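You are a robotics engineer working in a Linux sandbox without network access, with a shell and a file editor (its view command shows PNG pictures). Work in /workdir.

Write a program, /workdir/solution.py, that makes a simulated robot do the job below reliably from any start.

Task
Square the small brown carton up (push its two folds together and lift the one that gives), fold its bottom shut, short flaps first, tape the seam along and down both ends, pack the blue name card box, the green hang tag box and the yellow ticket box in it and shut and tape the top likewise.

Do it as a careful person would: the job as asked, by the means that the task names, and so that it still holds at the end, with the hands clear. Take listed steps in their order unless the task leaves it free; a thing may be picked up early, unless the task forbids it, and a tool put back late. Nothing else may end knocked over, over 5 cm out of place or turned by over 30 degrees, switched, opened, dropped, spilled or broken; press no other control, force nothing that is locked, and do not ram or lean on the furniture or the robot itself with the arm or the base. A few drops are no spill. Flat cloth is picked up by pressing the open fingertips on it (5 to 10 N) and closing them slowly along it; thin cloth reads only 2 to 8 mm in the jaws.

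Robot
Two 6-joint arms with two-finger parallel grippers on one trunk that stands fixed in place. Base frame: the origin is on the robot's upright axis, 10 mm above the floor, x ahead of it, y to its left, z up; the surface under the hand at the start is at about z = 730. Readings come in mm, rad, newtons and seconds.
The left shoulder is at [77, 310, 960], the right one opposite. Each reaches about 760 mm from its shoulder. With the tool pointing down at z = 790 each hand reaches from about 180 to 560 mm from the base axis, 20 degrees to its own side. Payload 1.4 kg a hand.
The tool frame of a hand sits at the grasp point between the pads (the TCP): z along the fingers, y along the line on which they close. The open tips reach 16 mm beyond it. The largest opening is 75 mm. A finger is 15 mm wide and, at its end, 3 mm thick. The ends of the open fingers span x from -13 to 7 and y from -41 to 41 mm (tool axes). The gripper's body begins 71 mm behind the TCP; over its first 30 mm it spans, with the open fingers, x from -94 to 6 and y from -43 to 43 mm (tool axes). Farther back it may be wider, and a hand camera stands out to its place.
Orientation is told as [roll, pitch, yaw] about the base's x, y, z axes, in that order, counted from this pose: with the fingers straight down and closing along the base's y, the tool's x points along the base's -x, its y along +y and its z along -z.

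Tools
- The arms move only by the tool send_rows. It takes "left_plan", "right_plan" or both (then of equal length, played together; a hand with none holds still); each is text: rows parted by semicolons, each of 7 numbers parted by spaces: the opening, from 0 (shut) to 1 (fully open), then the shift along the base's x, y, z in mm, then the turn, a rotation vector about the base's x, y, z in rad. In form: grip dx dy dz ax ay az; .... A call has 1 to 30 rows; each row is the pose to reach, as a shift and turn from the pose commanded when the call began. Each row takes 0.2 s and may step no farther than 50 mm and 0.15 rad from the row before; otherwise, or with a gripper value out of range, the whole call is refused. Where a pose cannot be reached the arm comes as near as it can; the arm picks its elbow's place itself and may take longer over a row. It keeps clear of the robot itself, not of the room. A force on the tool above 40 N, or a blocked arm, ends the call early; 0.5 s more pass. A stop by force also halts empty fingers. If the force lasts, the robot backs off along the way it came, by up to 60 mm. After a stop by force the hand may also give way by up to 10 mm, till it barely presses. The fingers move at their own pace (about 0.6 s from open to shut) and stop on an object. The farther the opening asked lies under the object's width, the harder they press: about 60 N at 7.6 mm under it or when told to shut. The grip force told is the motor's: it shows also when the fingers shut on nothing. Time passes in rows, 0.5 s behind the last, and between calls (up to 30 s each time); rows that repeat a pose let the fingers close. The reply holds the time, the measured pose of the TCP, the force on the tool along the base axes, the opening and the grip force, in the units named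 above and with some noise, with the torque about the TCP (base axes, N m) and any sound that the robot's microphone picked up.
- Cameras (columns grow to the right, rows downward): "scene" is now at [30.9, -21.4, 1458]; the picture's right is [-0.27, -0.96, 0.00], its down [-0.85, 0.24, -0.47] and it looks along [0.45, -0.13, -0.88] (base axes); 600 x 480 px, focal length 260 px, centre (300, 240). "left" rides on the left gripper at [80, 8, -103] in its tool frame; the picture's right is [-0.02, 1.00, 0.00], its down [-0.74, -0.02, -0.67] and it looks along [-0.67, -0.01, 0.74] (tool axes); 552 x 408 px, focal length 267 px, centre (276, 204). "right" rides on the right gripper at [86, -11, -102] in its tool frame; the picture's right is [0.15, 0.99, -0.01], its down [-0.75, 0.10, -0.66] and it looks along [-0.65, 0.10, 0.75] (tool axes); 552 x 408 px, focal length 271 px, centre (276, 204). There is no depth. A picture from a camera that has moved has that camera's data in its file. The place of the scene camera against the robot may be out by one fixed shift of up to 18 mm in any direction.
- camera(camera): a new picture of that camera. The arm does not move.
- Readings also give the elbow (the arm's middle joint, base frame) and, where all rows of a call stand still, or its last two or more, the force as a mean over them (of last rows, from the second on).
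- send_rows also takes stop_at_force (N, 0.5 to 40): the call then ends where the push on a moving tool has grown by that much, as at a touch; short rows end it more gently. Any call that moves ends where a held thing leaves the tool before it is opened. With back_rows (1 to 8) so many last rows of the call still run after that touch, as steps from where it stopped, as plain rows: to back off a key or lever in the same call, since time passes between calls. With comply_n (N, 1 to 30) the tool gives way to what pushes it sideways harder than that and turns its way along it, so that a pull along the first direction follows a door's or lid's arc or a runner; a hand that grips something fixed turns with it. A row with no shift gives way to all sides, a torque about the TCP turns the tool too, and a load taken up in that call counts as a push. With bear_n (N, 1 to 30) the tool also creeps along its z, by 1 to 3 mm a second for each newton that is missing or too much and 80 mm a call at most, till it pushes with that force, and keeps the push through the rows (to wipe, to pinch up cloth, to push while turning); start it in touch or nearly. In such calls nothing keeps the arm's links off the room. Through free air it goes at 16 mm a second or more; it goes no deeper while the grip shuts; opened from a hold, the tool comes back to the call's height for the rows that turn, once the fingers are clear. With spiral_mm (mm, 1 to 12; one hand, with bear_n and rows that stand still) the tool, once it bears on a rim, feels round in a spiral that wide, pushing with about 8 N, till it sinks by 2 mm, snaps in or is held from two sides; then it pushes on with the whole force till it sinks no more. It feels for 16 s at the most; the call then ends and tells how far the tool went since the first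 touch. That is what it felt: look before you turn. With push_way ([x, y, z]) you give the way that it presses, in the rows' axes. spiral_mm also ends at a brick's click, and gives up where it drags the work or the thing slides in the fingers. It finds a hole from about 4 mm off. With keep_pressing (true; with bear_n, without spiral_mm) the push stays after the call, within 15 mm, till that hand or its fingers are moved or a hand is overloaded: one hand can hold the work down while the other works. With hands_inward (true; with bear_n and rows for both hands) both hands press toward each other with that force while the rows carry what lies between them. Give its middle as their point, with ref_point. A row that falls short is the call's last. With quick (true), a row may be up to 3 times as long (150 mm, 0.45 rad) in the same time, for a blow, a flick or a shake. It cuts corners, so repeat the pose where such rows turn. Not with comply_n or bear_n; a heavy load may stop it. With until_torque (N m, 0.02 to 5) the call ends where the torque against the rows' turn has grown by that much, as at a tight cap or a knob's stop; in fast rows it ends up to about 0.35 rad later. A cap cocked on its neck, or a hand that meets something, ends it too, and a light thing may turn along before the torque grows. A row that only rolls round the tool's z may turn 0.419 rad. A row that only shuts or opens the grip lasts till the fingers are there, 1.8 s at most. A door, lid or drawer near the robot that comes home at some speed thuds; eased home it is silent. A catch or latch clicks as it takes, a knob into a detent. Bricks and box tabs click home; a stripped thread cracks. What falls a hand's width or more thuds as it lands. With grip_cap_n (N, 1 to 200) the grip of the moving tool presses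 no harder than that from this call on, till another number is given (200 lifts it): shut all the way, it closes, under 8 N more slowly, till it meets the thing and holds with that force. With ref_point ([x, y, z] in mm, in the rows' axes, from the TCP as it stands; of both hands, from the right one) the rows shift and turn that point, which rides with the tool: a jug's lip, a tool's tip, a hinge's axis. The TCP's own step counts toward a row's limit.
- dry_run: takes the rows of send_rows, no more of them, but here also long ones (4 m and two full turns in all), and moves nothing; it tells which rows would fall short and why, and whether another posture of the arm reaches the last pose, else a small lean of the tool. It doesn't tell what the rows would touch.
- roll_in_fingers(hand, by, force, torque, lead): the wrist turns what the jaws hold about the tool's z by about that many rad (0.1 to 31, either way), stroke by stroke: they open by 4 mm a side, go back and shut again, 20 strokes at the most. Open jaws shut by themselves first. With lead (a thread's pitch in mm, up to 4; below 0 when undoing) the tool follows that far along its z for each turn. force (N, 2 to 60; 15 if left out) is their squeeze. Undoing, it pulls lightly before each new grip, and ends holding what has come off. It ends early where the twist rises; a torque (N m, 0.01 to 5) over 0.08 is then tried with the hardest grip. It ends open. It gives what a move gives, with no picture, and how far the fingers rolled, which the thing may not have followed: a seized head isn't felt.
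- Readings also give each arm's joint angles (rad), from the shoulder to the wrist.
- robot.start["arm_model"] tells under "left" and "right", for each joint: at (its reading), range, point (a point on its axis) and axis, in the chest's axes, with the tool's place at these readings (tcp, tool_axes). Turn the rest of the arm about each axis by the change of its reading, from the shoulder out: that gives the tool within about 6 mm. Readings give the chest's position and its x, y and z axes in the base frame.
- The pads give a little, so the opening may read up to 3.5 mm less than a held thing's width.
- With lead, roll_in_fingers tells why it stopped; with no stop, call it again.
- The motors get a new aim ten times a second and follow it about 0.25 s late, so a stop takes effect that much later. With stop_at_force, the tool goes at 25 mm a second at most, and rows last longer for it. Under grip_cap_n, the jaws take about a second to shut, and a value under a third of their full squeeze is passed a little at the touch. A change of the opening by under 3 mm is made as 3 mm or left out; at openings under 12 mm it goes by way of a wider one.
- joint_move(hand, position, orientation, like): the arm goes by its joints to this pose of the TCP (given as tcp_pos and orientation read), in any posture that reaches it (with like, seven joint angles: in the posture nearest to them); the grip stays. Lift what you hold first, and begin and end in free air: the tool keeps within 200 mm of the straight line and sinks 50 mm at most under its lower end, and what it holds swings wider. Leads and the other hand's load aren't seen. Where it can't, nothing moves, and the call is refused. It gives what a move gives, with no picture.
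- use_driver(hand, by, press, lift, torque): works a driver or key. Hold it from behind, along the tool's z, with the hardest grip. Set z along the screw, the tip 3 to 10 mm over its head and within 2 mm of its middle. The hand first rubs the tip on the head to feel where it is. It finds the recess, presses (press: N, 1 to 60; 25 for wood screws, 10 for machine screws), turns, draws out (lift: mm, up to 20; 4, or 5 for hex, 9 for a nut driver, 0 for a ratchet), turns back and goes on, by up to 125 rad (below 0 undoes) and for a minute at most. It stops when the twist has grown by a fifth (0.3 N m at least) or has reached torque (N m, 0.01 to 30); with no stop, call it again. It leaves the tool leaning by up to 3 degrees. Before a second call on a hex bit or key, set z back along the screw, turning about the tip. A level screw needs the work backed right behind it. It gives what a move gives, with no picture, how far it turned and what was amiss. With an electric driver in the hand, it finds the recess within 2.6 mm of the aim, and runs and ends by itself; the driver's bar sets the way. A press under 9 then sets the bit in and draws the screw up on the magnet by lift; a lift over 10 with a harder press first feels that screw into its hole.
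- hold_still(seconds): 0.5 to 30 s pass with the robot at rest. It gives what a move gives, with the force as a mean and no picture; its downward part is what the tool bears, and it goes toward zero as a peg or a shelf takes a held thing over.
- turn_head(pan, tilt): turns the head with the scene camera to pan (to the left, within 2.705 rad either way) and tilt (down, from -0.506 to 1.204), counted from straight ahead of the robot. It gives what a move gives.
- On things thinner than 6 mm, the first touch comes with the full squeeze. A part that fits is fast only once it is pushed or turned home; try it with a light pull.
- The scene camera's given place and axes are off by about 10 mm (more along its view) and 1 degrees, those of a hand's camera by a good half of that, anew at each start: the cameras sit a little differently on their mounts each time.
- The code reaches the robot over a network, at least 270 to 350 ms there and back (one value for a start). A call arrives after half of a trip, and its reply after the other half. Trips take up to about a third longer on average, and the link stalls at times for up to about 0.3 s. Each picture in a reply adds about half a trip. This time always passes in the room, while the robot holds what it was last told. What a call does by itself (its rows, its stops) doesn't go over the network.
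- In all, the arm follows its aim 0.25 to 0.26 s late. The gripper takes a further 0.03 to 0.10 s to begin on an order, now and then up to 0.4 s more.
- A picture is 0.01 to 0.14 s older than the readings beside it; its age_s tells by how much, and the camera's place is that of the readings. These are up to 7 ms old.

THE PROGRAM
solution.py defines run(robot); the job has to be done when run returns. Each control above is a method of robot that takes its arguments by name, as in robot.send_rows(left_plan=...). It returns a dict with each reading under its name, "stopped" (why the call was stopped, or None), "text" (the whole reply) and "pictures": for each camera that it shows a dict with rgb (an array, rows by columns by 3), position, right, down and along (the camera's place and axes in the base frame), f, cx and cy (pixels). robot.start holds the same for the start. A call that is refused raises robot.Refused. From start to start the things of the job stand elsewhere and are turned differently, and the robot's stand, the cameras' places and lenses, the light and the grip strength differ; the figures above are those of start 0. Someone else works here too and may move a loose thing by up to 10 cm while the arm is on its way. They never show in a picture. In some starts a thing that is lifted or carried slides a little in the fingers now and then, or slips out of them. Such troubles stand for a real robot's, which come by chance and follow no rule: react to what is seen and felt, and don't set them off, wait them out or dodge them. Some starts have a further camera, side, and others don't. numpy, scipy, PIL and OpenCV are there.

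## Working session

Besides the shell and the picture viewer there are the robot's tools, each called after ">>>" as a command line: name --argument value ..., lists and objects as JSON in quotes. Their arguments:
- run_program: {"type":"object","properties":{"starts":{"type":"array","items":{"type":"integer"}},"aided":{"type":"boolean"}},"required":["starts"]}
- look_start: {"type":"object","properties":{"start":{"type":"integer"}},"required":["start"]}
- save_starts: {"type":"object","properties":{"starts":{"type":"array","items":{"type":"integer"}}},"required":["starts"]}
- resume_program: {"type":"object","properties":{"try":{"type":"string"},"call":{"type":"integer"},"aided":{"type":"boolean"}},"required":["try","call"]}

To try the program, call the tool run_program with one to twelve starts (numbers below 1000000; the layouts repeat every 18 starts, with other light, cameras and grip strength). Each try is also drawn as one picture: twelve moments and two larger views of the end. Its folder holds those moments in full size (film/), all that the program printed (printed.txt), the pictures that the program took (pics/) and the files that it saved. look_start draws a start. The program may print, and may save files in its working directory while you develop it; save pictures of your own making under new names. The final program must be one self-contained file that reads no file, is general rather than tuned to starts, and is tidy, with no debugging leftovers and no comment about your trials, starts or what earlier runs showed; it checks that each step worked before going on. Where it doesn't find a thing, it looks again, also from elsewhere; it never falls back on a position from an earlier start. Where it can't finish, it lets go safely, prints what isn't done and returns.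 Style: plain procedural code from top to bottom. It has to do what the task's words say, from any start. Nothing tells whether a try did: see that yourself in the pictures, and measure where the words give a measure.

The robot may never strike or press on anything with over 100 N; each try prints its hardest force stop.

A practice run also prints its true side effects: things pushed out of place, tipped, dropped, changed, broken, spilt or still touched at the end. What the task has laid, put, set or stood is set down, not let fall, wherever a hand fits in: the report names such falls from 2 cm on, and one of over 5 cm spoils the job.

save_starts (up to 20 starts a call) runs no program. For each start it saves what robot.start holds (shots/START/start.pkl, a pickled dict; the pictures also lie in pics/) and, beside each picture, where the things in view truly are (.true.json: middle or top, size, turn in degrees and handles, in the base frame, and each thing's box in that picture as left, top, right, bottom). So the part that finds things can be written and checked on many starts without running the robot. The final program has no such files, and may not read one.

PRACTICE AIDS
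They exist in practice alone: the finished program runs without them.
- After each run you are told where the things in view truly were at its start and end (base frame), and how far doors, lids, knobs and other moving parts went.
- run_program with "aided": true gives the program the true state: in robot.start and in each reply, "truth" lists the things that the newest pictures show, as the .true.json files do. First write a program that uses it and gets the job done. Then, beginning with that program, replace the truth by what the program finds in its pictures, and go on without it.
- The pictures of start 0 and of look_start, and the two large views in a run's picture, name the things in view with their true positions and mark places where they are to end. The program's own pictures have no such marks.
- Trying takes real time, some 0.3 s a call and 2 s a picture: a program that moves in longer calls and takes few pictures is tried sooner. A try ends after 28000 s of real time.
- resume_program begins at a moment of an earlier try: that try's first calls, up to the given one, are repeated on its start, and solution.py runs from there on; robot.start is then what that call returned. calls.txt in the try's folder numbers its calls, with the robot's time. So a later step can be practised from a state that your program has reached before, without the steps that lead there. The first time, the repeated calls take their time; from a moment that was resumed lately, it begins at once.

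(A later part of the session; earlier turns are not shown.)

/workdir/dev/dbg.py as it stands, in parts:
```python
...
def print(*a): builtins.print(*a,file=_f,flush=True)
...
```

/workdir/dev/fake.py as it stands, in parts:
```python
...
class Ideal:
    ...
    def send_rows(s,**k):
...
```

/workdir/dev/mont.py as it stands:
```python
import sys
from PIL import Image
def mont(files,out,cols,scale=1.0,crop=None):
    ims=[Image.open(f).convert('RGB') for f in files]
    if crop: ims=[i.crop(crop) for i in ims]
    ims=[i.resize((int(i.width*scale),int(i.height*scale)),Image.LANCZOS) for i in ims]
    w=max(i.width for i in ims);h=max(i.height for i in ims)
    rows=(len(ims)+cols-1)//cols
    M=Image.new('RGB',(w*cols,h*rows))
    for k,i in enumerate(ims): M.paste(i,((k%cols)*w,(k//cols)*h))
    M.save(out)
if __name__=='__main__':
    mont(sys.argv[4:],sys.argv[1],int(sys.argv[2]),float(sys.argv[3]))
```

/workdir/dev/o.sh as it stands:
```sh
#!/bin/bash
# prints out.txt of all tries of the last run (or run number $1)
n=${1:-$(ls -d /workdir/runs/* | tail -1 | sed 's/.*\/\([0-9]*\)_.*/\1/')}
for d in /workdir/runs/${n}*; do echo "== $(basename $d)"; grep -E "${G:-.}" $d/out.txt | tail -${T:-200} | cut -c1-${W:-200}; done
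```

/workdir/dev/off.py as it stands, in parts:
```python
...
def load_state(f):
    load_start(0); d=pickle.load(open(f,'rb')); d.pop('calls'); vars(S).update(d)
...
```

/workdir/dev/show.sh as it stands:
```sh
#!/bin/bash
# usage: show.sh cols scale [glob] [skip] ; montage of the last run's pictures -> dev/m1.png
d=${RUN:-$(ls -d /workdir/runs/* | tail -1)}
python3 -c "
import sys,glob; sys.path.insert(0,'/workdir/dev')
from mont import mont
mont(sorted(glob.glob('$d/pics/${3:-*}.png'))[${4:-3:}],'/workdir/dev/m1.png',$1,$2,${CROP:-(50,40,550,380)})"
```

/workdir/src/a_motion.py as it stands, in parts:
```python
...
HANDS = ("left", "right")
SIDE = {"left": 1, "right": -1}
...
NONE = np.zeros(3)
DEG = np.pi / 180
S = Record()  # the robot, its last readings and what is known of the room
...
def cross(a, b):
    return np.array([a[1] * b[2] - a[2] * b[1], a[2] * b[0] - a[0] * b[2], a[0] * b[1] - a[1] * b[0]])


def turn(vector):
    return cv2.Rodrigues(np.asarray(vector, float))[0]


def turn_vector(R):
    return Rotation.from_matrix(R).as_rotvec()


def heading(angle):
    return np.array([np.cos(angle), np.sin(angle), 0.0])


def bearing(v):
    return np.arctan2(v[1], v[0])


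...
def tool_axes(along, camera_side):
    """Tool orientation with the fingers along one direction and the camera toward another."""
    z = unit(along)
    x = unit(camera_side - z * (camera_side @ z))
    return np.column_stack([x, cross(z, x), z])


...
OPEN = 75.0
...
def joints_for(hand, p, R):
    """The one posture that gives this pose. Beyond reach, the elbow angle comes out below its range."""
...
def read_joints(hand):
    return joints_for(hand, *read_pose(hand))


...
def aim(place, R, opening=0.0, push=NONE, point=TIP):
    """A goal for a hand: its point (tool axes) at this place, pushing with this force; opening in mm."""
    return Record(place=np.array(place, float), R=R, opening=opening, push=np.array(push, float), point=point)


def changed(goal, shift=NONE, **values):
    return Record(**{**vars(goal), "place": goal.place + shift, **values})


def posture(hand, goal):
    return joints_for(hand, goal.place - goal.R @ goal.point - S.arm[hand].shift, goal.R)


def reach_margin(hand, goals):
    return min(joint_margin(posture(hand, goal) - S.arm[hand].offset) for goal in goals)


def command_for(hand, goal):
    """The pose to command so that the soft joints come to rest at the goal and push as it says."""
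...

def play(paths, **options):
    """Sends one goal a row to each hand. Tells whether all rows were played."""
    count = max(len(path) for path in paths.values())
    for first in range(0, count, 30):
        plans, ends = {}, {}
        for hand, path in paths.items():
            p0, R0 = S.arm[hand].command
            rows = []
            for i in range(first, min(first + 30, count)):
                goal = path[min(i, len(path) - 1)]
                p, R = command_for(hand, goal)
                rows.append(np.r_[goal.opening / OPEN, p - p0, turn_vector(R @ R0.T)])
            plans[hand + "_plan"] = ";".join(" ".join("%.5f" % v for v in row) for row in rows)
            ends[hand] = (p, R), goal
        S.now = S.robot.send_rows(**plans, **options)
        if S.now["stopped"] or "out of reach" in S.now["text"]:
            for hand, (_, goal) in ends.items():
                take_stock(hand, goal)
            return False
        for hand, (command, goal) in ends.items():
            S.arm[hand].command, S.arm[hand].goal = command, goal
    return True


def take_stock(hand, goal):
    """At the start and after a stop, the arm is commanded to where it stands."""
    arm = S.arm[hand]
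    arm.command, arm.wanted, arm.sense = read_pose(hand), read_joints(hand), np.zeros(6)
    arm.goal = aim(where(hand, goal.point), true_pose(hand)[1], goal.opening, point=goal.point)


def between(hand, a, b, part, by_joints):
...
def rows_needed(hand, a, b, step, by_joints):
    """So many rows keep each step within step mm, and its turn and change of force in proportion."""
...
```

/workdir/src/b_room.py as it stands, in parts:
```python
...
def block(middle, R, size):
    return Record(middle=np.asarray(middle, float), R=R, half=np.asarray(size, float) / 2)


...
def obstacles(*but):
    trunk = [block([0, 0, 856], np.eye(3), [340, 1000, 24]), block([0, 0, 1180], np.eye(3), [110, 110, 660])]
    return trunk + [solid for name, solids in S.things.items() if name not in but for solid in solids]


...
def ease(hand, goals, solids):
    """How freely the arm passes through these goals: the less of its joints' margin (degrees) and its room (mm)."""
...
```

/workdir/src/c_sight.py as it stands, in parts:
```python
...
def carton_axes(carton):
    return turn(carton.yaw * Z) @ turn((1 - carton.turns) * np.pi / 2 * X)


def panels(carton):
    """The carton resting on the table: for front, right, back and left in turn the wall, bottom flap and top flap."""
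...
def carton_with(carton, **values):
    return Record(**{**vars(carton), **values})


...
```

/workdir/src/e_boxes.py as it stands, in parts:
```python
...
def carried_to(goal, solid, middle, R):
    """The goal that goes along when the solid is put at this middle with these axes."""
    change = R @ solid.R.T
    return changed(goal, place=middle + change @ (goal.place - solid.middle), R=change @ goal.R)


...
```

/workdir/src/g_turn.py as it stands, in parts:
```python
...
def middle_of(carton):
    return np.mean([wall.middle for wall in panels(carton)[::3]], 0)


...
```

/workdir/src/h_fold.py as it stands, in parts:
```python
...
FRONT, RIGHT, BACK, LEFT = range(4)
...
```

>>> run_program --starts '[22,30,19,23]' --aided true

```text
start 22: the program ran to its end; ended at 343 s after 123 calls; force stops 0; side effects: none; picture: runs/027_start22/film.png
truly, at the start (base frame, mm): small brown carton middle [332.0, -135.0, 739.0], turned -93.0 degrees; blue name card box middle [216.0, 116.0, 753.0], turned -56.0 degrees; small brown carton inside top [293.0, -133.0, 810.0], turned -93.0 degrees; green hang tag box middle [467.0, 127.0, 753.0], turned -155.0 degrees; yellow ticket box middle [349.0, 198.0, 753.0], turned 151.0 degrees; small brown carton left bottom flap middle [257.0, -91.0, 745.0], turned to 0.0 degrees (shut 90.0, open 0.0); small brown carton front bottom flap middle [251.0, -131.0, 739.0], turned to 0.0 degrees (shut 90.0, open 0.0); small brown carton left wall middle [334.0, -95.0, 745.0], turned to 2.0 degrees (shut 90.0, open 0.0); small brown carton left top flap middle [412.0, -100.0, 745.0], turned to 0.0 degrees (shut 90.0, open 0.0); small brown carton front top flap middle [413.0, -140.0, 739.0], turned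 to 0.0 degrees (shut 90.0, open 0.0); small brown carton back bottom flap middle [243.0, -270.0, 747.0], turned to 0.0 degrees (shut 90.0, open 0.0); small brown carton back wall middle [324.0, -275.0, 747.0], turned to 178.0 degrees (shut 90.0, open 0.0); small brown carton back top flap middle [405.0, -280.0, 747.0], turned to 0.0 degrees (shut 90.0, open 0.0)
truly, at the end (base frame, mm): small brown carton middle [387.0, -26.0, 739.0], turned -96.0 degrees; blue name card box middle [216.0, 116.0, 753.0], turned -56.0 degrees; green hang tag box middle [485.0, 199.0, 766.0], turned 163.0 degrees; yellow ticket box middle [358.0, 264.0, 753.0], turned 174.0 degrees; small brown carton left wall middle [397.0, 69.0, 809.0], turned to 76.7 degrees (shut 90.0, open 0.0); small brown carton right wall middle [374.0, -153.0, 808.0], turned to 76.7 degrees (shut 90.0, open 0.0); small brown carton left top flap middle [474.0, 61.0, 809.0], turned to 0.0 degrees (shut 90.0, open 0.0); small brown carton right bottom flap middle [297.0, -145.0, 808.0], turned to -0.0 degrees (shut 90.0, open 0.0); small brown carton left bottom flap middle [320.0, 77.0, 809.0], turned to 0.0 degrees (shut 90.0, open 0.0); small brown carton right top flap middle [451.0, -161.0, 808.0], turned to -0.0 degrees (shut 90.0, open 0.0); small brown carton back wall middle [384.0, -58.0, 879.0], turned to 103.3 degrees (shut 90.0, open 0.0); small brown carton back bottom flap middle [303.0, -50.0, 879.0], turned to 0.1 degrees (shut 90.0, open 0.0); small brown carton back top flap middle [465.0, -66.0, 879.0], turned to 0.0 degrees (shut 90.0, open 0.0); small brown carton front top flap middle [468.0, -34.0, 739.0], turned to 1.2 degrees (shut 90.0, open 0.0); small brown carton front bottom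 flap middle [306.0, -18.0, 739.0], turned to 0.2 degrees (shut 90.0, open 0.0); red tape gun middle [333.0, -542.0, 766.0], turned 7.0 degrees
truly, parts that move: small brown carton left bottom flap turns from 90 (shut) to 0 (open) degrees: 0 at the start, 0 to 0 on the way, 0 at the end; small brown carton front bottom flap turns from 90 (shut) to 0 (open) degrees: 0 at the start, 0 to 0.2 on the way, 0.2 at the end; small brown carton left wall turns from 90 (shut) to 0 (open) degrees: 2 at the start, 2 to 135 on the way, 76.7 at the end; small brown carton left top flap turns from 90 (shut) to 0 (open) degrees: 0 at the start, 0 to 0 on the way, 0 at the end; small brown carton front top flap turns from 90 (shut) to 0 (open) degrees: 0 at the start, 0 to 1.4 on the way, 1.2 at the end; small brown carton back bottom flap turns from 90 (shut) to 0 (open) degrees: 0 at the start, 0 to 0.1 on the way, 0.1 at the end; small brown carton back wall turns from 90 (shut) to 0 (open) degrees: 178 at the start, 45 to 178 on the way, 103.3 at the end; small brown carton back top flap turns from 90 (shut) to 0 (open) degrees: 0 at the start, 0 to 0 on the way, 0 at the end

start 30: the program ran to its end; ended at 144 s after 60 calls; force stops 0; side effects: order tags is still touched; picture: runs/027_start30/film.png
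truly, at the start (base frame, mm): blue name card box middle [439.0, -74.0, 749.0], turned 99.0 degrees; small brown carton inside top [398.0, -257.0, 806.0], turned -97.0 degrees; green hang tag box middle [573.0, 32.0, 749.0], turned -12.0 degrees; yellow ticket box middle [445.0, 60.0, 749.0], turned 146.0 degrees; small brown carton left bottom flap middle [365.0, -213.0, 740.0], turned to 0.0 degrees (shut 90.0, open 0.0); small brown carton front bottom flap middle [356.0, -252.0, 734.0], turned to 0.0 degrees (shut 90.0, open 0.0); small brown carton back bottom flap middle [339.0, -391.0, 743.0], turned to 0.0 degrees (shut 90.0, open 0.0); small brown carton left wall middle [442.0, -223.0, 740.0], turned to 2.0 degrees (shut 90.0, open 0.0); small brown carton back wall middle [419.0, -401.0, 743.0], turned to 178.0 degrees (shut 90.0, open 0.0); small brown carton left top flap middle [519.0, -232.0, 740.0], turned to 0.0 degrees (shut 90.0, open 0.0); small brown carton front top flap middle [517.0, -273.0, 734.0], turned to 0.0 degrees (shut 90.0, open 0.0); small brown carton back top flap middle [500.0, -411.0, 743.0], turned to 0.0 degrees (shut 90.0, open 0.0); red tape gun middle [365.0, -610.0, 761.0], turned 34.0 degrees
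truly, at the end (base frame, mm): blue name card box middle [439.0, -74.0, 749.0], turned 99.0 degrees; small brown carton inside top [398.0, -257.0, 806.0], turned -97.0 degrees; green hang tag box middle [573.0, 29.0, 749.0], turned -12.0 degrees; yellow ticket box middle [487.0, 235.0, 749.0], turned 172.0 degrees; small brown carton left top flap middle [519.0, -232.0, 740.0], turned to 0.0 degrees (shut 90.0, open 0.0); small brown carton left wall middle [442.0, -223.0, 740.0], turned to 2.0 degrees (shut 90.0, open 0.0); small brown carton front top flap middle [517.0, -273.0, 734.0], turned to 0.0 degrees (shut 90.0, open 0.0); small brown carton left bottom flap middle [365.0, -213.0, 740.0], turned to 0.0 degrees (shut 90.0, open 0.0); small brown carton back bottom flap middle [339.0, -391.0, 743.0], turned to 0.0 degrees (shut 90.0, open 0.0); red tape gun middle [365.0, -610.0, 761.0], turned 34.0 degrees; small brown carton front bottom flap middle [356.0, -252.0, 734.0], turned to 0.0 degrees (shut 90.0, open 0.0); leaflet middle [703.0, -302.0, 865.0], turned -92.0 degrees; small brown carton back wall middle [419.0, -401.0, 743.0], turned to 178.0 degrees (shut 90.0, open 0.0); small brown carton back top flap middle [500.0, -411.0, 743.0], turned to 0.0 degrees (shut 90.0, open 0.0)
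truly, parts that move: small brown carton left bottom flap turns from 90 (shut) to 0 (open) degrees: 0 at the start, 0 to 0 on the way, 0 at the end; small brown carton front bottom flap turns from 90 (shut) to 0 (open) degrees: 0 at the start, 0 to 0 on the way, 0 at the end; small brown carton back bottom flap turns from 90 (shut) to 0 (open) degrees: 0 at the start, 0 to 0 on the way, 0 at the end; small brown carton left wall turns from 90 (shut) to 0 (open) degrees: 2 at the start, 2 to 2 on the way, 2 at the end; small brown carton back wall turns from 90 (shut) to 0 (open) degrees: 178 at the start, 178 to 178 on the way, 178 at the end; small brown carton left top flap turns from 90 (shut) to 0 (open) degrees: 0 at the start, 0 to 0 on the way, 0 at the end; small brown carton front top flap turns from 90 (shut) to 0 (open) degrees: 0 at the start, 0 to 0 on the way, 0 at the end; small brown carton back top flap turns from 90 (shut) to 0 (open) degrees: 0 at the start, 0 to 0 on the way, 0 at the end

start 19: the program ran to its end; ended at 271 s after 100 calls; force stops 0; side effects: small carton right is still touched; picture: runs/027_start19/film.png
truly, at the start (base frame, mm): blue name card box middle [674.0, 186.0, 747.0], turned -142.0 degrees; small brown carton inside top [379.0, -122.0, 805.0], turned -74.0 degrees; green hang tag box middle [417.0, 88.0, 747.0], turned -115.0 degrees; yellow ticket box middle [682.0, 11.0, 747.0], turned 146.0 degrees; small brown carton front bottom flap middle [339.0, -134.0, 733.0], turned to 0.0 degrees (shut 90.0, open 0.0); small brown carton left bottom flap middle [331.0, -94.0, 740.0], turned to 0.0 degrees (shut 90.0, open 0.0); small brown carton back bottom flap middle [378.0, -268.0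, 742.0], turned to 0.0 degrees (shut 90.0, open 0.0); small brown carton left wall middle [405.0, -72.0, 740.0], turned to 2.0 degrees (shut 90.0, open 0.0); small brown carton back wall middle [456.0, -245.0, 742.0], turned to 178.0 degrees (shut 90.0, open 0.0); small brown carton front top flap middle [495.0, -87.0, 733.0], turned to 0.0 degrees (shut 90.0, open 0.0); small brown carton left top flap middle [480.0, -50.0, 740.0], turned to 0.0 degrees (shut 90.0, open 0.0); small brown carton back top flap middle [534.0, -222.0, 742.0], turned to 0.0 degrees (shut 90.0, open 0.0); pink sample pad middle [356.0, 848.0, 747.0], turned -87.0 degrees; purple sample pad middle [441.0, 852.0, 747.0], turned -87.0 degrees; pad rest middle [483.0, 854.0, 738.0], turned -87.0 degrees; green sample pad middle [525.0, 856.0, 747.0], turned -87.0 degrees
truly, at the end (base frame, mm): small brown carton middle [325.0, -464.0, 839.0], turned -165.0 degrees; blue name card box middle [629.0, 221.0, 747.0], turned 172.0 degrees; small brown carton inside top [348.0, -387.0, 854.0], turned -165.0 degrees; green hang tag box middle [438.0, 247.0, 747.0], turned -7.0 degrees; yellow ticket box middle [682.0, 11.0, 747.0], turned 146.0 degrees; small brown carton right wall middle [270.0, -478.0, 1011.0], turned to 2.0 degrees (shut 90.0, open 0.0); small brown carton back wall middle [287.0, -470.0, 974.0], turned to 178.0 degrees (shut 90.0, open 0.0); small brown carton right bottom flap middle [219.0, -421.0, 999.0], turned to 0.0 degrees (shut 90.0, open 0.0); small brown carton right top flap middle [321.0, -535.0, 1022.0], turned to 0.3 degrees (shut 90.0, open 0.0); small brown carton back bottom flap middle [233.0, -410.0, 962.0], turned to -0.0 degrees (shut 90.0, open 0.0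); small brown carton back top flap middle [341.0, -530.0, 987.0], turned to 0.0 degrees (shut 90.0, open 0.0); small brown carton front bottom flap middle [271.0, -404.0, 827.0], turned to 0.7 degrees (shut 90.0, open 0.0); small brown carton front top flap middle [379.0, -524.0, 852.0], turned to -0.0 degrees (shut 90.0, open 0.0); small brown carton left wall middle [342.0, -457.0, 803.0], turned to 2.0 degrees (shut 90.0, open 0.0); small brown carton left bottom flap middle [291.0, -400.0, 791.0], turned to -0.3 degrees (shut 90.0, open 0.0); small brown carton left top flap middle [393.0, -514.0, 815.0], turned to 0.0 degrees (shut 90.0, open 0.0)
truly, parts that move: small brown carton front bottom flap turns from 90 (shut) to 0 (open) degrees: 0 at the start, 0 to 0.7 on the way, 0.7 at the end; small brown carton left bottom flap turns from 90 (shut) to 0 (open) degrees: 0 at the start, -0.3 to 0 on the way, -0.3 at the end; small brown carton back bottom flap turns from 90 (shut) to 0 (open) degrees: 0 at the start, 0 to 0 on the way, -0 at the end; small brown carton left wall turns from 90 (shut) to 0 (open) degrees: 2 at the start, 2 to 2.1 on the way, 2 at the end; small brown carton back wall turns from 90 (shut) to 0 (open) degrees: 178 at the start, 177.9 to 178 on the way, 178 at the end; small brown carton front top flap turns from 90 (shut) to 0 (open) degrees: 0 at the start, 0 to 0 on the way, -0 at the end; small brown carton left top flap turns from 90 (shut) to 0 (open) degrees: 0 at the start, 0 to 0 on the way, 0 at the end; small brown carton back top flap turns from 90 (shut) to 0 (open) degrees: 0 at the start, 0 to 0 on the way, 0 at the end

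start 23: the program ran to its end; ended at 484 s after 167 calls; force stops 0; side effects: none; picture: runs/027_start23/film.png
truly, at the start (base frame, mm): small brown carton middle [422.0, -135.0, 738.0], turned -49.0 degrees; blue name card box middle [534.0, 209.0, 753.0], turned 8.0 degrees; small brown carton inside top [392.0, -161.0, 810.0], turned -49.0 degrees; green hang tag box middle [350.0, 74.0, 753.0], turned -4.0 degrees; yellow ticket box middle [378.0, 202.0, 753.0], turned 178.0 degrees; small brown carton left bottom flap middle [337.0, -155.0, 744.0], turned to 0.0 degrees (shut 90.0, open 0.0); small brown carton left wall middle [396.0, -105.0, 744.0], turned to 2.0 degrees (shut 90.0, open 0.0); small brown carton front bottom flap middle [360.0, -188.0, 738.0], turned to 0.0 degrees (shut 90.0, open 0.0); small brown carton left top flap middle [454.0, -54.0, 744.0], turned to 0.0 degrees (shut 90.0, open 0.0); small brown carton front top flap middle [483.0, -82.0, 738.0], turned to 0.0 degrees (shut 90.0, open 0.0); small brown carton back bottom flap middle [451.0, -294.0, 747.0], turned to 0.0 degrees (shut 90.0, open 0.0); small brown carton back wall middle [513.0, -241.0, 747.0], turned to 178.0 degrees (shut 90.0, open 0.0); small brown carton back top flap middle [575.0, -188.0, 747.0], turned to 0.0 degrees (shut 90.0, open 0.0)
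truly, at the end (base frame, mm): small brown carton middle [320.0, 3.0, 738.0], turned -92.0 degrees; blue name card box middle [564.0, 226.0, 753.0], turned -8.0 degrees; small brown carton inside top [280.0, 4.0, 810.0], turned -92.0 degrees; green hang tag box middle [359.0, 359.0, 753.0], turned 11.0 degrees; yellow ticket box middle [418.0, 250.0, 753.0], turned 173.0 degrees; small brown carton right wall middle [315.0, -134.0, 805.0], turned to 69.0 degrees (shut 90.0, open 0.0); small brown carton right top flap middle [393.0, -136.0, 805.0], turned to 0.7 degrees (shut 90.0, open 0.0); small brown carton right bottom flap middle [238.0, -131.0, 804.0], turned to 0.0 degrees (shut 90.0, open 0.0); small brown carton back wall middle [318.0, -47.0, 872.0], turned to 111.0 degrees (shut 90.0, open 0.0); small brown carton back top flap middle [399.0, -49.0, 872.0], turned to 0.1 degrees (shut 90.0, open 0.0); small brown carton back bottom flap middle [237.0, -44.0, 872.0], turned to 0.5 degrees (shut 90.0, open 0.0); small brown carton front top flap middle [401.0, 1.0, 739.0], turned to 1.1 degrees (shut 90.0, open 0.0); small brown carton front bottom flap middle [238.0, 6.0, 738.0], turned to 0.7 degrees (shut 90.0, open 0.0); small brown carton left wall middle [322.0, 90.0, 806.0], turned to 69.0 degrees (shut 90.0, open 0.0); small brown carton left top flap middle [400.0, 87.0, 806.0], turned to 1.4 degrees (shut 90.0, open 0.0); small brown carton left bottom flap middle [245.0, 92.0, 806.0], turned to -0.0 degrees (shut 90.0, open 0.0)
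truly, parts that move: small brown carton left bottom flap turns from 90 (shut) to 0 (open) degrees: 0 at the start, 0 to 0 on the way, -0 at the end; small brown carton left wall turns from 90 (shut) to 0 (open) degrees: 2 at the start, 2 to 135 on the way, 69 at the end; small brown carton front bottom flap turns from 90 (shut) to 0 (open) degrees: 0 at the start, 0 to 0.9 on the way, 0.7 at the end; small brown carton left top flap turns from 90 (shut) to 0 (open) degrees: 0 at the start, 0 to 1.5 on the way, 1.4 at the end; small brown carton front top flap turns from 90 (shut) to 0 (open) degrees: 0 at the start, 0 to 2.1 on the way, 1.1 at the end; small brown carton back bottom flap turns from 90 (shut) to 0 (open) degrees: 0 at the start, 0 to 0.5 on the way, 0.5 at the end; small brown carton back wall turns from 90 (shut) to 0 (open) degrees: 178 at the start, 45 to 178 on the way, 111 at the end; small brown carton back top flap turns from 90 (shut) to 0 (open) degrees: 0 at the start, 0 to 0.1 on the way, 0.1 at the end
```

```bash
cd /workdir && G='^(SEE|SAVED|NOTE|LIMIT|   held|##.*(short|after)|  File|.*Failed|.*Error|.*Refused|table)' W=150 dev/o.sh
```

```text
== 027_start19
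table 735.1540397061588
SAVED survey call 37
SEE [ 428. -174.] yaw -73.5 shear 2.0 [[0, 0, 0, 0], [0, 0, 0, 0]] share 0.68
SEE [ 427. -145.] yaw -99.1 shear 2.0 [[0, 0, 0, 0], [0, 0, 0, 0]] share 0.65
SAVED flat call 80
NOTE 95 stopped in row 7 (right hand): the held thing left the tool; the commanded pose is now the measured one ['stopped in row 7 (right hand): the h
NOTE 97 stopped in row 14 (right hand): the held thing left the tool; the commanded pose is now the measured one ['stopped in row 14 (right hand): the
  File "solution.py", line 1211, in square_up
  File "solution.py", line 1392, in locate_carton
  File "solution.py", line 975, in locate_carton
    raise Failed("the carton is not as it should be")
<run_path>.Failed: the carton is not as it should be
SAVED crash call 100
== 027_start22
table 740.4971372009642
SAVED survey call 36
SEE [ 334. -207.] yaw -93.8 shear 2.0 [[0, 0, 0, 0], [0, 0, 0, 0]] share 0.75
SEE [ 404. -142.] yaw -99.1 shear 2.0 [[0, 0, 0, 0], [0, 0, 0, 0]] share 0.69
SAVED flat call 72
SEE [ 408. -115.] yaw -98.4 shear 103.8 [[0, 0, 0, 0], [0, 0, 0, 0]] share 0.62
SAVED sq call 91
   held [-3.31  0.59 -2.25  0.89  0.39  0.55] 0.27896995708154504 224.32616318558215
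   held [-4.58 -2.01 -1.92 -1.33 -0.35 -2.14] 0.17757009345794392 208.21111924328775
SEE [396. -76.] yaw -101.1 shear 71.0 [[0, 0, 0, 0], [0, 0, 0, 0]] share 0.67
   held [-13.32   6.15  -2.62  -0.08  -0.19  -0.85] 0.25213675213675213 228.6011681212772
   held [ 2.91  3.51 -0.43  0.96  0.85  0.84] 0.09907120743034056 218.3786749289644
SEE [389. -48.] yaw -102.7 shear 70.5 [[0, 0, 0, 0], [0, 0, 0, 0]] share 0.62
   held [-1.81 -3.26 -0.19  0.69  0.07  1.35] 0.1581196581196581 222.19961086172287
  File "solution.py", line 1329, in f
Refused: row 1 steps farther than a row can; nothing moved
SAVED crash call 122
== 027_start23
table 734.4404058960854
SAVED survey call 37
SEE [ 473. -189.] yaw -49.9 shear 2.0 [[0, 0, 0, 0], [0, 0, 0, 0]] share 0.65
SEE [ 423. -150.] yaw -92.6 shear 2.0 [[0, 0, 0, 0], [0, 0, 0, 0]] share 0.73
SEE [ 412. -140.] yaw -95.3 shear 2.0 [[0, 0, 0, 0], [0, 0, 0, 0]] share 0.74
SAVED flat call 87
SEE [419. -84.] yaw -95.9 shear 82.7 [[0, 0, 0, 0], [0, 0, 0, 0]] share 0.59
SEE [419. -61.] yaw -95.5 shear 86.8 [[0, 0, 0, 0], [0, 0, 0, 0]] share 0.68
SAVED sq call 123
   held [-4.63  4.48 -2.78  1.35 -0.32 -0.14] 0.5210084033613446 225.9363800786482
   held [-6.71  5.78 -3.74  0.83 -0.53  0.67] 0.3992248062015504 225.66812672165398
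   held [ 1.04  1.31  0.16  0.36 -2.52 -0.15] 0.2676056338028169 224.96879519260634
   held [0. 0. 0. 0. 0. 0.] 0.0 215.38941916704977
SEE [359. -68.] yaw -97.7 shear 81.9 [[0, 0, 0, 0], [0, 0, 0, 0]] share 0.60
   held [-5.    0.09 -2.21  1.26  0.9   1.42] 0.2708333333333333 221.09096431305304
   held [-3.52  0.43 -1.82  1.49  0.14  2.17] 0.144 211.947920021538
SEE [351. -39.] yaw -96.4 shear 69.3 [[0, 0, 0, 0], [0, 0, 0, 0]] share 0.68
   held [-11.38   0.35  -5.7   -0.35   1.74   2.11] 0.5508474576271186 226.3542592620536
   held [-0.45  8.97 -1.24 -0.73 -0.08 -0.26] 0.17813765182186234 215.71488300197566
  File "solution.py", line 1329, in f
Refused: row 1 steps farther than a row can; nothing moved
SAVED crash call 166
== 027_start30
table 733.8117890763247
SAVED survey call 36
  File "solution.py", line 1329, in f
Refused: row 1 steps farther than a row can; nothing moved
SAVED crash call 59
```

View /workdir/runs/027_start30/film.png

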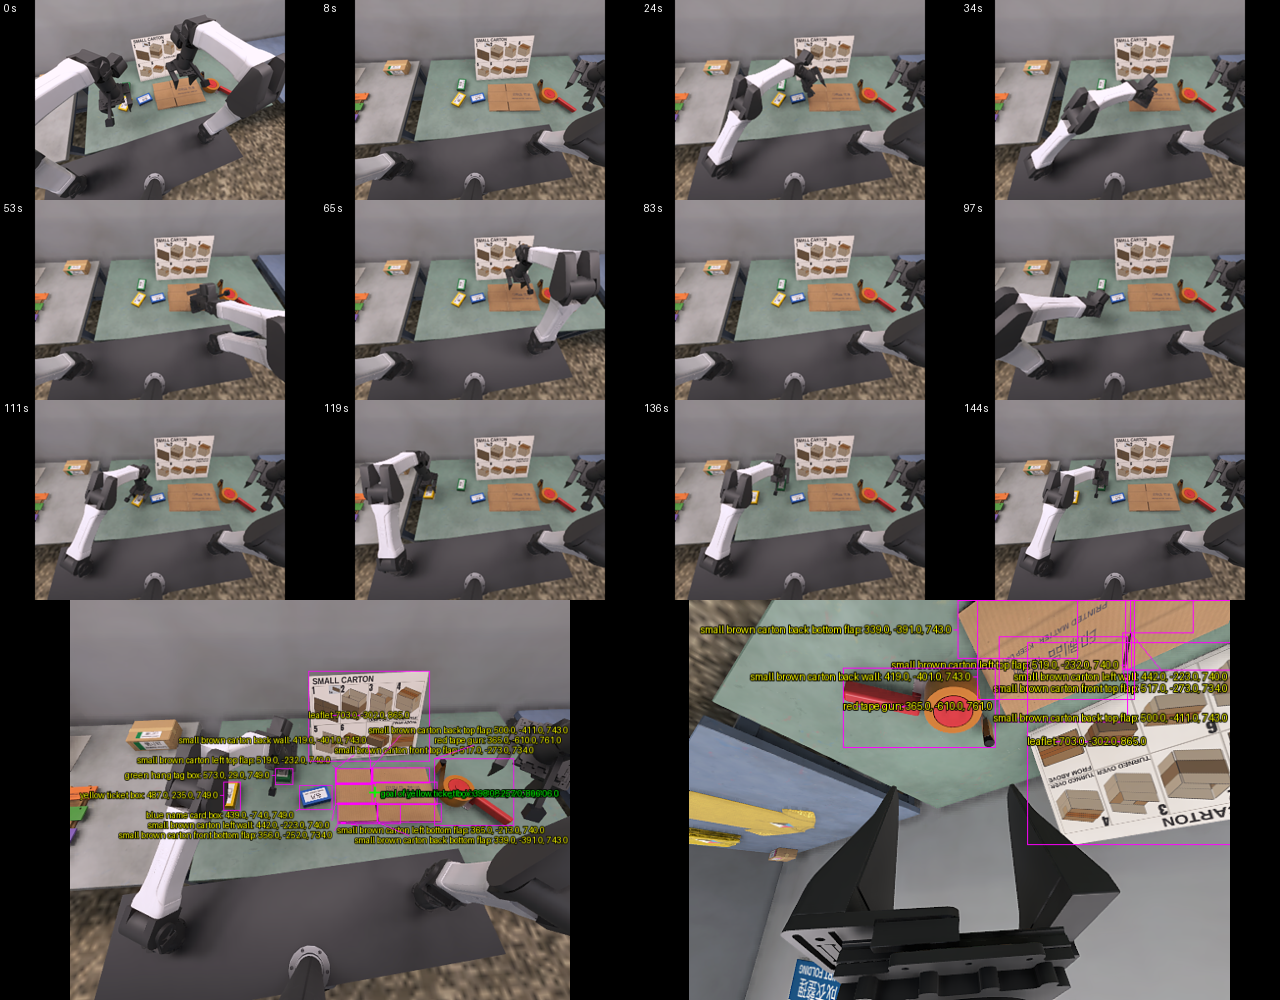

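```bash
cd /workdir && tail -30 runs/027_start30/out.txt | cut -c1-220; tail -5 runs/027_start30/calls.txt | cut -c1-300; ls runs/027_start23/pics | tail -40 | grep png | tr '\n' ' '
```

```text
table 733.8117890763247
SAVED survey call 36
   easiest left [1] of 24 16
   easiest left [21] of 24 23
            ~~~~~~~~~~~~~~~~~^^^^^^^^^^^^^^^^^^^^
  File "solution.py", line 1329, in f
    o=getattr(s.r,n)(**k); CALLS[0]+=1; s.truth=o.get('truth',s.truth); return o
           ~~~~~~~~~~~~^^
Refused: row 1 steps farther than a row can; nothing moved

SAVED crash call 59
55 135.6 s send_rows
56 136.7 s send_rows
57 137.8 s send_rows
58 139.4 s send_rows
59 143.0 s send_rows
046_right.png 048_scene.png 051_left.png 067_left.png 080_left.png 092_scene.png 102_scene.png 112_scene.png 137_scene.png 154_scene.png 160_scene.png 162_scene.png 164_scene.png 166_scene.png 170_scene.png 180_scene.png 182_scene.png 186_scene.png 196_scene.png 198_scene.png 
```

```bash
cd /workdir && RUN=runs/027_start23 CROP='(130,90,430,330)' dev/show.sh 3 1.5 '1[5-7]*scene' 0: ; grep -n '##' runs/027_start23/out.txt | tail -5 | cut -c1-200
```

```text
19:## 108 located 301.4 R[ 467 -510  765] y-39 t0 S[413 -74 738] y-95 t0 bbf=0 rbf=0
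22:## 123 located 349.4 R[ 467 -510  765] y-39 t0 S[412 -60 738] y-95 t0 rbf=0
31:## 138 located 393.5 R[ 467 -510  765] y-39 t0 S[351 -72 738] y-97 t0 bbf=0 rbf=0 rtf=0
37:## 153 located 441.7 R[ 467 -510  765] y-39 t0 S[346 -14 738] y-96 t0 rbf=0
43:## 166 located 483.1 R[ 467 -510  765] y-39 t0 S[320   3 738] y-92 t0 bbf=0 btf=0 bw=111 fbf=1 ftf=1 lbf=-0 ltf=1 lw=69 rbf=0
```

View /workdir/dev/m1.png

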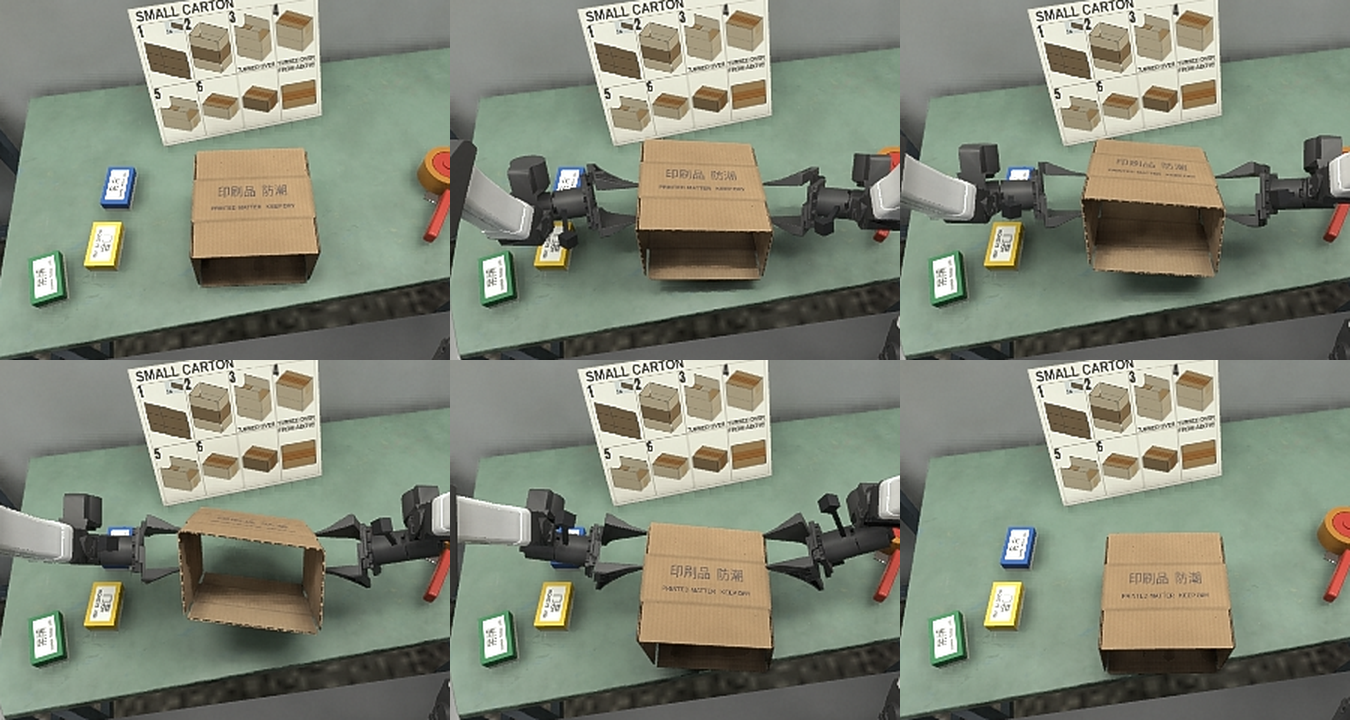

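```bash
cd /workdir && for r in 020 022 023 024 025; do echo "== $r"; tail -n +$( [ $r = 020 ] && echo 83 || echo 109) runs/${r}_start4/calls.txt | head -24 | awk '{printf "%s:%s%s ", $1,$2,substr($4,1,1)}'; echo; grep '##' runs/${r}_start4/out.txt | head -14 | sed 's/R\[[^]]*\] y[-0-9]* t[0-9]*//' | cut -c1-120; done; cat dev/off.py
```

```text
== 020
83:195.3s 84:199.2s 85:199.4c 86:205.8s 87:210.2s 88:211.3s 89:212.3s 90:213.3s 91:215.0s 92:216.6s 93:216.9c 94:220.6s 95:220.9c 96:224.2s 97:225.9s 98:228.3s 99:233.7s 100:238.8s 101:239.1c 102:243.5s 103:247.0s 104:248.6s 105:250.6s 106:250.9c 
## 85 sq 199.2  S[ 428 -126  739] y-88 t0 bbf=0 bw=94 rbf=-0
## 93 held 216.6  S[ 433 -135  739] y-87 t0 bbf=0 btf=0 bw=90 fbf=0 ftf=0 lbf=0 ltf=0 lw=90 rbf=-0
## 95 half 220.6  S[418 -51 764] y-78 t10 bbf=-0 btf=0 bw=125 fbf=0 ftf=1 lbf=0 ltf=0 lw=55 rbf=4
## 96 turned 224.2  S[398  26 791] y-86 t29 bbf=-1 btf=0 bw=142 fbf=0 ftf=4 lbf=0 ltf=-1 lw=38 rbf=4
## 97 down 225.9  S[399  34 789] y-85 t28 bbf=-1 btf=0 bw=146 fbf=0 ftf=4 lbf=0 ltf=-2 lw=34 rbf=4
## 98 let go 228.3  S[399  25 739] y-81 t0 bbf=-1 btf=1 bw=142 fbf=0 ftf=1 lbf=0 ltf=-1 lw=38 rbf=1
## 101 up 238.8  S[399  26 739] y-81 t0 rbf=1
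## 106 short30 250.6  S[399  26 739] y-81 t0 bbf=-1 btf=1 bw=128 fbf=0 ftf=1 lbf=0 ltf=-1 lw=52 rbf=1
## 108 short60 253.1  S[399  26 739] y-81 t0 bbf=-1 btf=1 bw=128 fbf=0 ftf=1 lbf=0 ltf=-1 lw=52 rbf=1
## 110 short95 255.8  S[399  26 739] y-81 t0 bbf=-1 btf=1 bw=128 fbf=0 ftf=1 lbf=0 ltf=-1 lw=52 rbf=1
== 022
109:302.2s 110:307.1s 111:309.7s 112:310.7s 113:311.0c 114:311.4c 115:311.9c 116:313.7s 117:315.3s 118:316.9s 119:317.2c 120:317.7c 121:318.1c 122:320.0s 123:321.7s 124:323.3s 125:325.9s 126:327.6s 127:333.4s 128:339.2s 129:339.5c 
## 115 t1 310.7  bbf=0 btf=0 bw=90 fbf=0 lbf=0 ltf=0 lw=90 rbf=-0 rtf=-0 rw=90
## 116 t2 313.7  bbf=0 btf=0 bw=107 fbf=0 lbf=0 ltf=0 lw=73 rbf=-0 rtf=-0 rw=73
## 117 t3 315.3  bbf=0 btf=0 bw=120 fbf=0 lbf=0 ltf=0 lw=60 rbf=-0 rtf=-0 rw=60
## 121 t4 316.9 S[400 -13 739] y-92 t0 bbf=0 btf=0 bw=104 fbf=0 ftf=1 lbf=0 ltf=0 lw=76 rbf=-0 rtf=-0 rw=76
## 122 t5 320.0 S[400 -13 739] y-92 t0 bbf=0 btf=0 bw=104 fbf=0 ftf=1 lbf=0 ltf=0 lw=76 rbf=-0 rtf=-0 rw=76
## 123 t6 321.7 S[400 -13 739] y-92 t0 bbf=0 btf=1 bw=105 fbf=0 ftf=1 lbf=0 ltf=0 lw=75 rbf=-0 rtf=-0 rw=75
## 124 t7 323.3 S[400 -13 740] y-92 t2 bbf=0 btf=3 bw=110 fbf=0 ftf=2 lbf=0 ltf=1 lw=70 rbf=-0 rtf=0 rw=70
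## 129 located 339.2  S[408  61 739] y-83 t0 lbf=0 lw=59
== 023
109:302.4s 110:307.2s 111:309.4s 112:310.4s 113:312.1s 114:312.4c 115:314.1s 116:315.7s 117:316.0c 118:317.8s 119:319.4s 120:321.0s 121:323.2s 122:324.9s 123:330.7s 124:336.5s 125:336.8c 
## 112 t1 310.4  bbf=0 btf=0 bw=90 fbf=0 lbf=0 ltf=0 rbf=-0 rtf=-0
## 114 t2 312.1  bbf=0 btf=0 bw=104 fbf=0 lbf=0 rbf=-0 rtf=-0
## 115 t3 314.1  bbf=0 btf=0 bw=110 fbf=0 lbf=0 rbf=-0 rtf=-0
## 117 t4 315.7  bbf=0 btf=0 bw=105 fbf=0 lbf=-0 ltf=0 lw=75 rbf=-0 rtf=-0
## 118 t5 317.8  bbf=0 btf=0 bw=105 fbf=0 lbf=-0 ltf=0 lw=75 rbf=-0 rtf=-0
## 119 t6 319.4  bbf=0 btf=0 bw=105 fbf=0 lbf=-0 ltf=0 lw=75 rbf=-0 rtf=-0
## 120 t7 321.0  bbf=0 btf=8 bw=105 fbf=0 lbf=-0 ltf=2 lw=75 rbf=-0 rtf=-0
## 125 located 336.5  rbf=-0
== 024
109:302.2s 110:307.1s 111:309.8s 112:311.4s 113:318.2s 114:320.0s 115:320.3c 116:327.3s 117:328.7s 118:335.0s 119:335.3c 120:341.3s 121:346.7s 122:351.7s 123:353.9s 124:355.6s 125:361.4s 126:367.4s 127:367.8c 
## 112 t1 311.4  bbf=0 btf=0 bw=90 fbf=0 lbf=0 ltf=0 rbf=-0 rtf=-0
## 115 t2 320.0  bbf=0 btf=0 bw=103 fbf=1 lbf=0 ltf=0 rbf=-0 rtf=-0
## 117 t3 328.7  bbf=0 btf=0 bw=112 fbf=1 lbf=0 ltf=0 rbf=-0 rtf=-0
## 119 t4 335.0  bbf=0 btf=0 bw=105 fbf=0 lbf=0 ltf=0 lw=75 rbf=-0 rtf=-0
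## 120 t5 341.3  bbf=0 btf=0 bw=105 fbf=0 lbf=0 ltf=0 lw=75 rbf=-0 rtf=-0
## 121 t6 346.7  bbf=0 btf=0 bw=105 fbf=0 lbf=0 ltf=0 lw=75 rbf=-0 rtf=-0
## 122 t7 351.7  bbf=0 btf=5 bw=106 fbf=0 lbf=0 ltf=0 lw=74 rbf=-0 rtf=-1
## 127 located 367.4  S[392  -7 739] y-97 t0 rbf=-0
== 025
109:302.2s 110:307.2s 111:310.0s 112:310.3c 113:311.7s 114:312.0c 115:313.6s 116:313.9c 117:315.4s 118:315.7c 119:317.4s 120:317.7c 121:319.3s 122:319.6c 123:321.1s 124:321.4c 125:323.0s 126:323.3c 
## 114 t1 311.7  bbf=0 btf=0 bw=90 fbf=0 lbf=0 ltf=0 lw=90 rbf=-0 rtf=-0
## 116 p 313.6  bbf=0 btf=0 bw=90 fbf=0 lbf=0 ltf=0 lw=90 rbf=-0 rtf=-0
## 118 p 315.4  bbf=0 btf=0 bw=90 fbf=0 lbf=0 ltf=0 lw=90 rbf=-0 rtf=-0
## 120 p 317.4  S[416 -71 752] y-95 t6 bbf=0 btf=0 bw=98 fbf=0 ftf=1 lbf=0 ltf=0 lw=82 rbf=-0 rtf=-0
## 122 p 319.3  S[416 -71 755] y-95 t8 bbf=0 btf=0 bw=100 fbf=0 ftf=1 lbf=0 ltf=0 lw=80 rbf=-0 rtf=-0
## 124 p 321.1  S[416 -70 757] y-94 t9 bbf=0 btf=0 bw=101 fbf=0 ftf=1 lbf=0 ltf=0 lw=79 rbf=-0 rtf=-0
## 126 p 323.0  S[415 -69 759] y-94 t10 bbf=0 btf=0 bw=103 fbf=0 lbf=0 ltf=0 lw=77 rbf=-0 rtf=-0
"""offline helper: loads src parts into one namespace"""
import glob,pickle,json,sys
for f in sorted(glob.glob('/workdir/src/[a-y]_*.py')): exec(compile(open(f).read(),f,'exec'))
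np.set_printoptions(precision=2,suppress=True,linewidth=200)
class Fake:
    def __init__(s,st): s.start=st
    def camera(s,camera): return s.start
def load_start(i):
    st=pickle.load(open(f'/workdir/shots/{i}/start.pkl','rb')); wake(Fake(st)); learn_cameras(); S.table=740; S.things={}
    T={}
    for f in glob.glob(f'/workdir/shots/{i}/pics/*.true.json'):
        for t in json.load(open(f))['things']: T[t['name']]=t
    return T
def tile(ims,cols,out='/workdir/dev/m1.png',scale=1):
    ims=[cv2.resize(np.clip(i,0,255).astype(np.uint8),None,fx=scale,fy=scale,interpolation=cv2.INTER_AREA if scale<1 else cv2.INTER_CUBIC) for i in ims]
    ims=[i if i.ndim==3 else np.dstack([i]*3) for i in ims]
    h=max(i.shape[0] for i in ims); w=max(i.shape[1] for i in ims); M=np.zeros((h*((len(ims)+cols-1)//cols),w*cols,3),np.uint8)
    for k,i in enumerate(ims): M[k//cols*h:k//cols*h+i.shape[0],k%cols*w:k%cols*w+i.shape[1]]=i
    cv2.imwrite(out,M[...,::-1])
def draw(im,v,solids,col=(255,0,0),k=1):
    for s in solids:
        cv2.polylines(im,[cv2.convexHull(np.round(((project(v,corners(s))+0.5)*k-0.5)*16).astype(np.int32))],True,col,1,cv2.LINE_AA,4)
def load_views(d):
    load_start(0); V,T,S.camera=pickle.load(open(d+'/views.pkl','rb'))
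    for _,v in V: v.rgb=v.rgb.astype(np.float32)
    return V,T
def load_state(f):
    load_start(0); d=pickle.load(open(f,'rb')); d.pop('calls'); vars(S).update(d)
def load_pic(f,name='scene',joints=None):
    j=json.load(open(f[:-4]+'.json')); j['rgb']=cv2.imread(f)[...,::-1]; return j
```

```bash
cd /workdir
python3 - <<'EOF'
import sys; sys.path.insert(0,'dev')
exec(open('dev/off.py').read())
load_state('runs/027_start30/state_crash.pkl')
a=S.arm['left']; print(a.trim,a.load,a.goal.place,posture('left',a.goal),read_joints('left'),joints_for('left',*a.command))
g=changed(a.goal,75*Z); n=rows_needed('left',a.goal,g,15,False); print(n)
p,R=command_for('left',between('left',a.goal,g,1/n,False)); print(p-a.command[0],turn_vector(R@a.command[1].T))
print(S.now['text'][-600:])
EOF
```

```text
[ 0. -0. -0. -0.  0.  0.] (1.8, array([-0.29, -0.51,  7.37])) [578.83  36.61 752.81] [-0.5   1.13  1.02  0.49  0.14 -0.25] [-0.5   1.12  1.03  0.49  0.14 -0.3 ] [-0.5   1.14  1.02  0.48  0.13 -0.29]
5
[ 7.57 -3.66 25.32] [-0.02 -0.03  0.  ]
, 1.126, 0.0, 1.026, 0.485, 1.712, 0.297]
left_elbow: [285.9, 175.0, 1074.0]
right_tcp_pos: [253.8, -476.9, 1045.3]
right_orientation: [0.002, -0.4, -0.751]
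right_force: [-1.6, 1.3, -1.3]
right_mean force: [-0.53, 0.94, -1.44]
right_moment: [0.04, -0.06, 0.02]
right_width: 75.0
right_grasp_force: 0.0
right_joint angles: [-0.74, -0.206, 0.0, 1.754, 1.194, 1.573, 0.009]
right_elbow: [35.0, -276.8, 1218.1]
left joints allow a turn about the tool's z of: [2.443, -1.745]
chest position: [0.2, -0.2, 960.0]
chest axes: [[1.0, 0.0, 0.0], [0.0, 1.0, 0.0], [0.0, 0.0, 1.0]]
head pan, tilt: [-0.15, 1.051]
```

```bash
cd /workdir && python3 - <<'EOF'
s=open('src/a_motion.py').read()
a=s.index('def play(paths'); b=s.index('def take_stock')
s=s[:a]+'''def rows_for(paths):
    """For each row, every hand's opening and commanded pose; a step that is too long for one row is divided."""
    rows, last = [], {hand: S.arm[hand].command for hand in paths}
    for goals in zip(*paths.values()):
        commands = {hand: command_for(hand, goal) for hand, goal in zip(paths, goals)}
        steps = {hand: (p - last[hand][0], turn_vector(R @ last[hand][1].T)) for hand, (p, R) in commands.items()}
        count = 1 + int(max(max(np.linalg.norm(shift) / 49, np.linalg.norm(angle) / 0.145) for shift, angle in steps.values()))
        for part in np.arange(1, count + 1) / count:
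            rows.append({hand: (goal.opening, last[hand][0] + part * steps[hand][0], turn(part * steps[hand][1]) @ last[hand][1])
                         for hand, goal in zip(paths, goals)})
        last = commands
    return rows


def play(paths, **options):
    """Sends each hand through its goals, one a row. Tells whether all rows were played."""
    rows = rows_for(paths)
    for first in range(0, len(rows), 30):
        plans = {}
        for hand in paths:
            p0, R0 = S.arm[hand].command
            part = [row[hand] for row in rows[first:first + 30]]
            plans[hand + "_plan"] = ";".join(" ".join("%.5f" % v for v in (opening / OPEN, *(p - p0), *turn_vector(R @ R0.T)))
                                             for opening, p, R in part)
            S.arm[hand].command = part[-1][1:]
        S.now = S.robot.send_rows(**plans, **options)
        if S.now["stopped"] or "out of reach" in S.now["text"]:
            for hand, path in paths.items():
                take_stock(hand, path[-1])
            return False
    for hand, path in paths.items():
        S.arm[hand].goal = path[-1]
    return True


'''+s[b:]
open('src/a_motion.py','w').write(s)
EOF
cat > dev/s2.py <<'EOF'
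import sys; sys.path.insert(0,'dev')
exec(open('dev/off.py').read())
load_state('runs/027_start23/state_sq.pkl')
for place in ([380,-70],[420,-70],[480,-70],[530,-120],[530,40],[400,40],[400,-120]):
  place=np.r_[place,0.]
  c=carton_with(S.carton,place=place,yaw=bearing(place)-np.pi/2,shear=np.pi/2)
  u=heading(c.yaw); ahead=cross(Z,u)
  stages=[carton_with(c,turns=t) for t in np.linspace(0,1,5)]
  poses=[(middle_of(s),carton_axes(s)) for s in stages]; body=block(*poses[0],NONE)
  flap=panels(c)[3*BACK+1]
  for hand in HANDS:
    inward=SIDE[hand]*u; o=[]
    for phi in (10,20,30,40,50,60):
        g=aim(flap.middle-10*ahead-30*inward,tool_axes(np.cos(phi*DEG)*ahead+np.sin(phi*DEG)*inward,-inward),30,point=NONE)
        path=[changed(g,-60*ahead)]+[carried_to(g,body,*p) for p in poses]; path.append(changed(path[-1],55*Z))
        o.append('%d:%.0f/%.0f'%(phi,reach_margin(hand,path)/DEG,ease(hand,path,obstacles(*S.things))))
    print(place[:2],hand,*o)
EOF
python3 dev/s2.py
```

```text
[380. -70.] left 10:-39/-39 20:-28/-28 30:-30/-30 40:-37/-37 50:-44/-44 60:-49/-49
[380. -70.] right 10:-18/-18 20:-27/-27 30:-36/-36 40:-47/-47 50:-60/-60 60:-73/-73
[420. -70.] left 10:-54/-54 20:-43/-43 30:-32/-32 40:-33/-33 50:-38/-38 60:-40/-40
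[420. -70.] right 10:-18/-18 20:-26/-26 30:-36/-36 40:-46/-46 50:-57/-57 60:-66/-66
[480. -70.] left 10:-77/-77 20:-67/-67 30:-57/-57 40:-46/-46 50:-35/-35 60:-28/-28
[480. -70.] right 10:-39/-39 20:-29/-29 30:-31/-31 40:-39/-39 50:-45/-45 60:-48/-48
[ 530. -120.] left 10:-116/-116 20:-107/-107 30:-98/-98 40:-88/-88 50:-78/-78 60:-67/-67
[ 530. -120.] right 10:-53/-53 20:-44/-44 30:-34/-34 40:-35/-35 50:-39/-39 60:-40/-40
[530.  40.] left 10:-65/-65 20:-56/-56 30:-45/-45 40:-35/-35 50:-35/-35 60:-35/-35
[530.  40.] right 10:-94/-94 20:-84/-84 30:-74/-74 40:-64/-64 50:-54/-54 60:-43/-43
[400.  40.] left 10:-20/-20 20:-28/-28 30:-37/-37 40:-48/-48 50:-60/-60 60:-71/-71
[400.  40.] right 10:-38/-38 20:-27/-27 30:-28/-28 40:-35/-35 50:-42/-42 60:-46/-46
[ 400. -120.] left 10:-67/-67 20:-57/-57 30:-46/-46 40:-35/-35 50:-32/-32 60:-33/-33
[ 400. -120.] right 10:-22/-22 20:-31/-31 30:-41/-41 40:-53/-53 50:-67/-67 60:-81/-81
```

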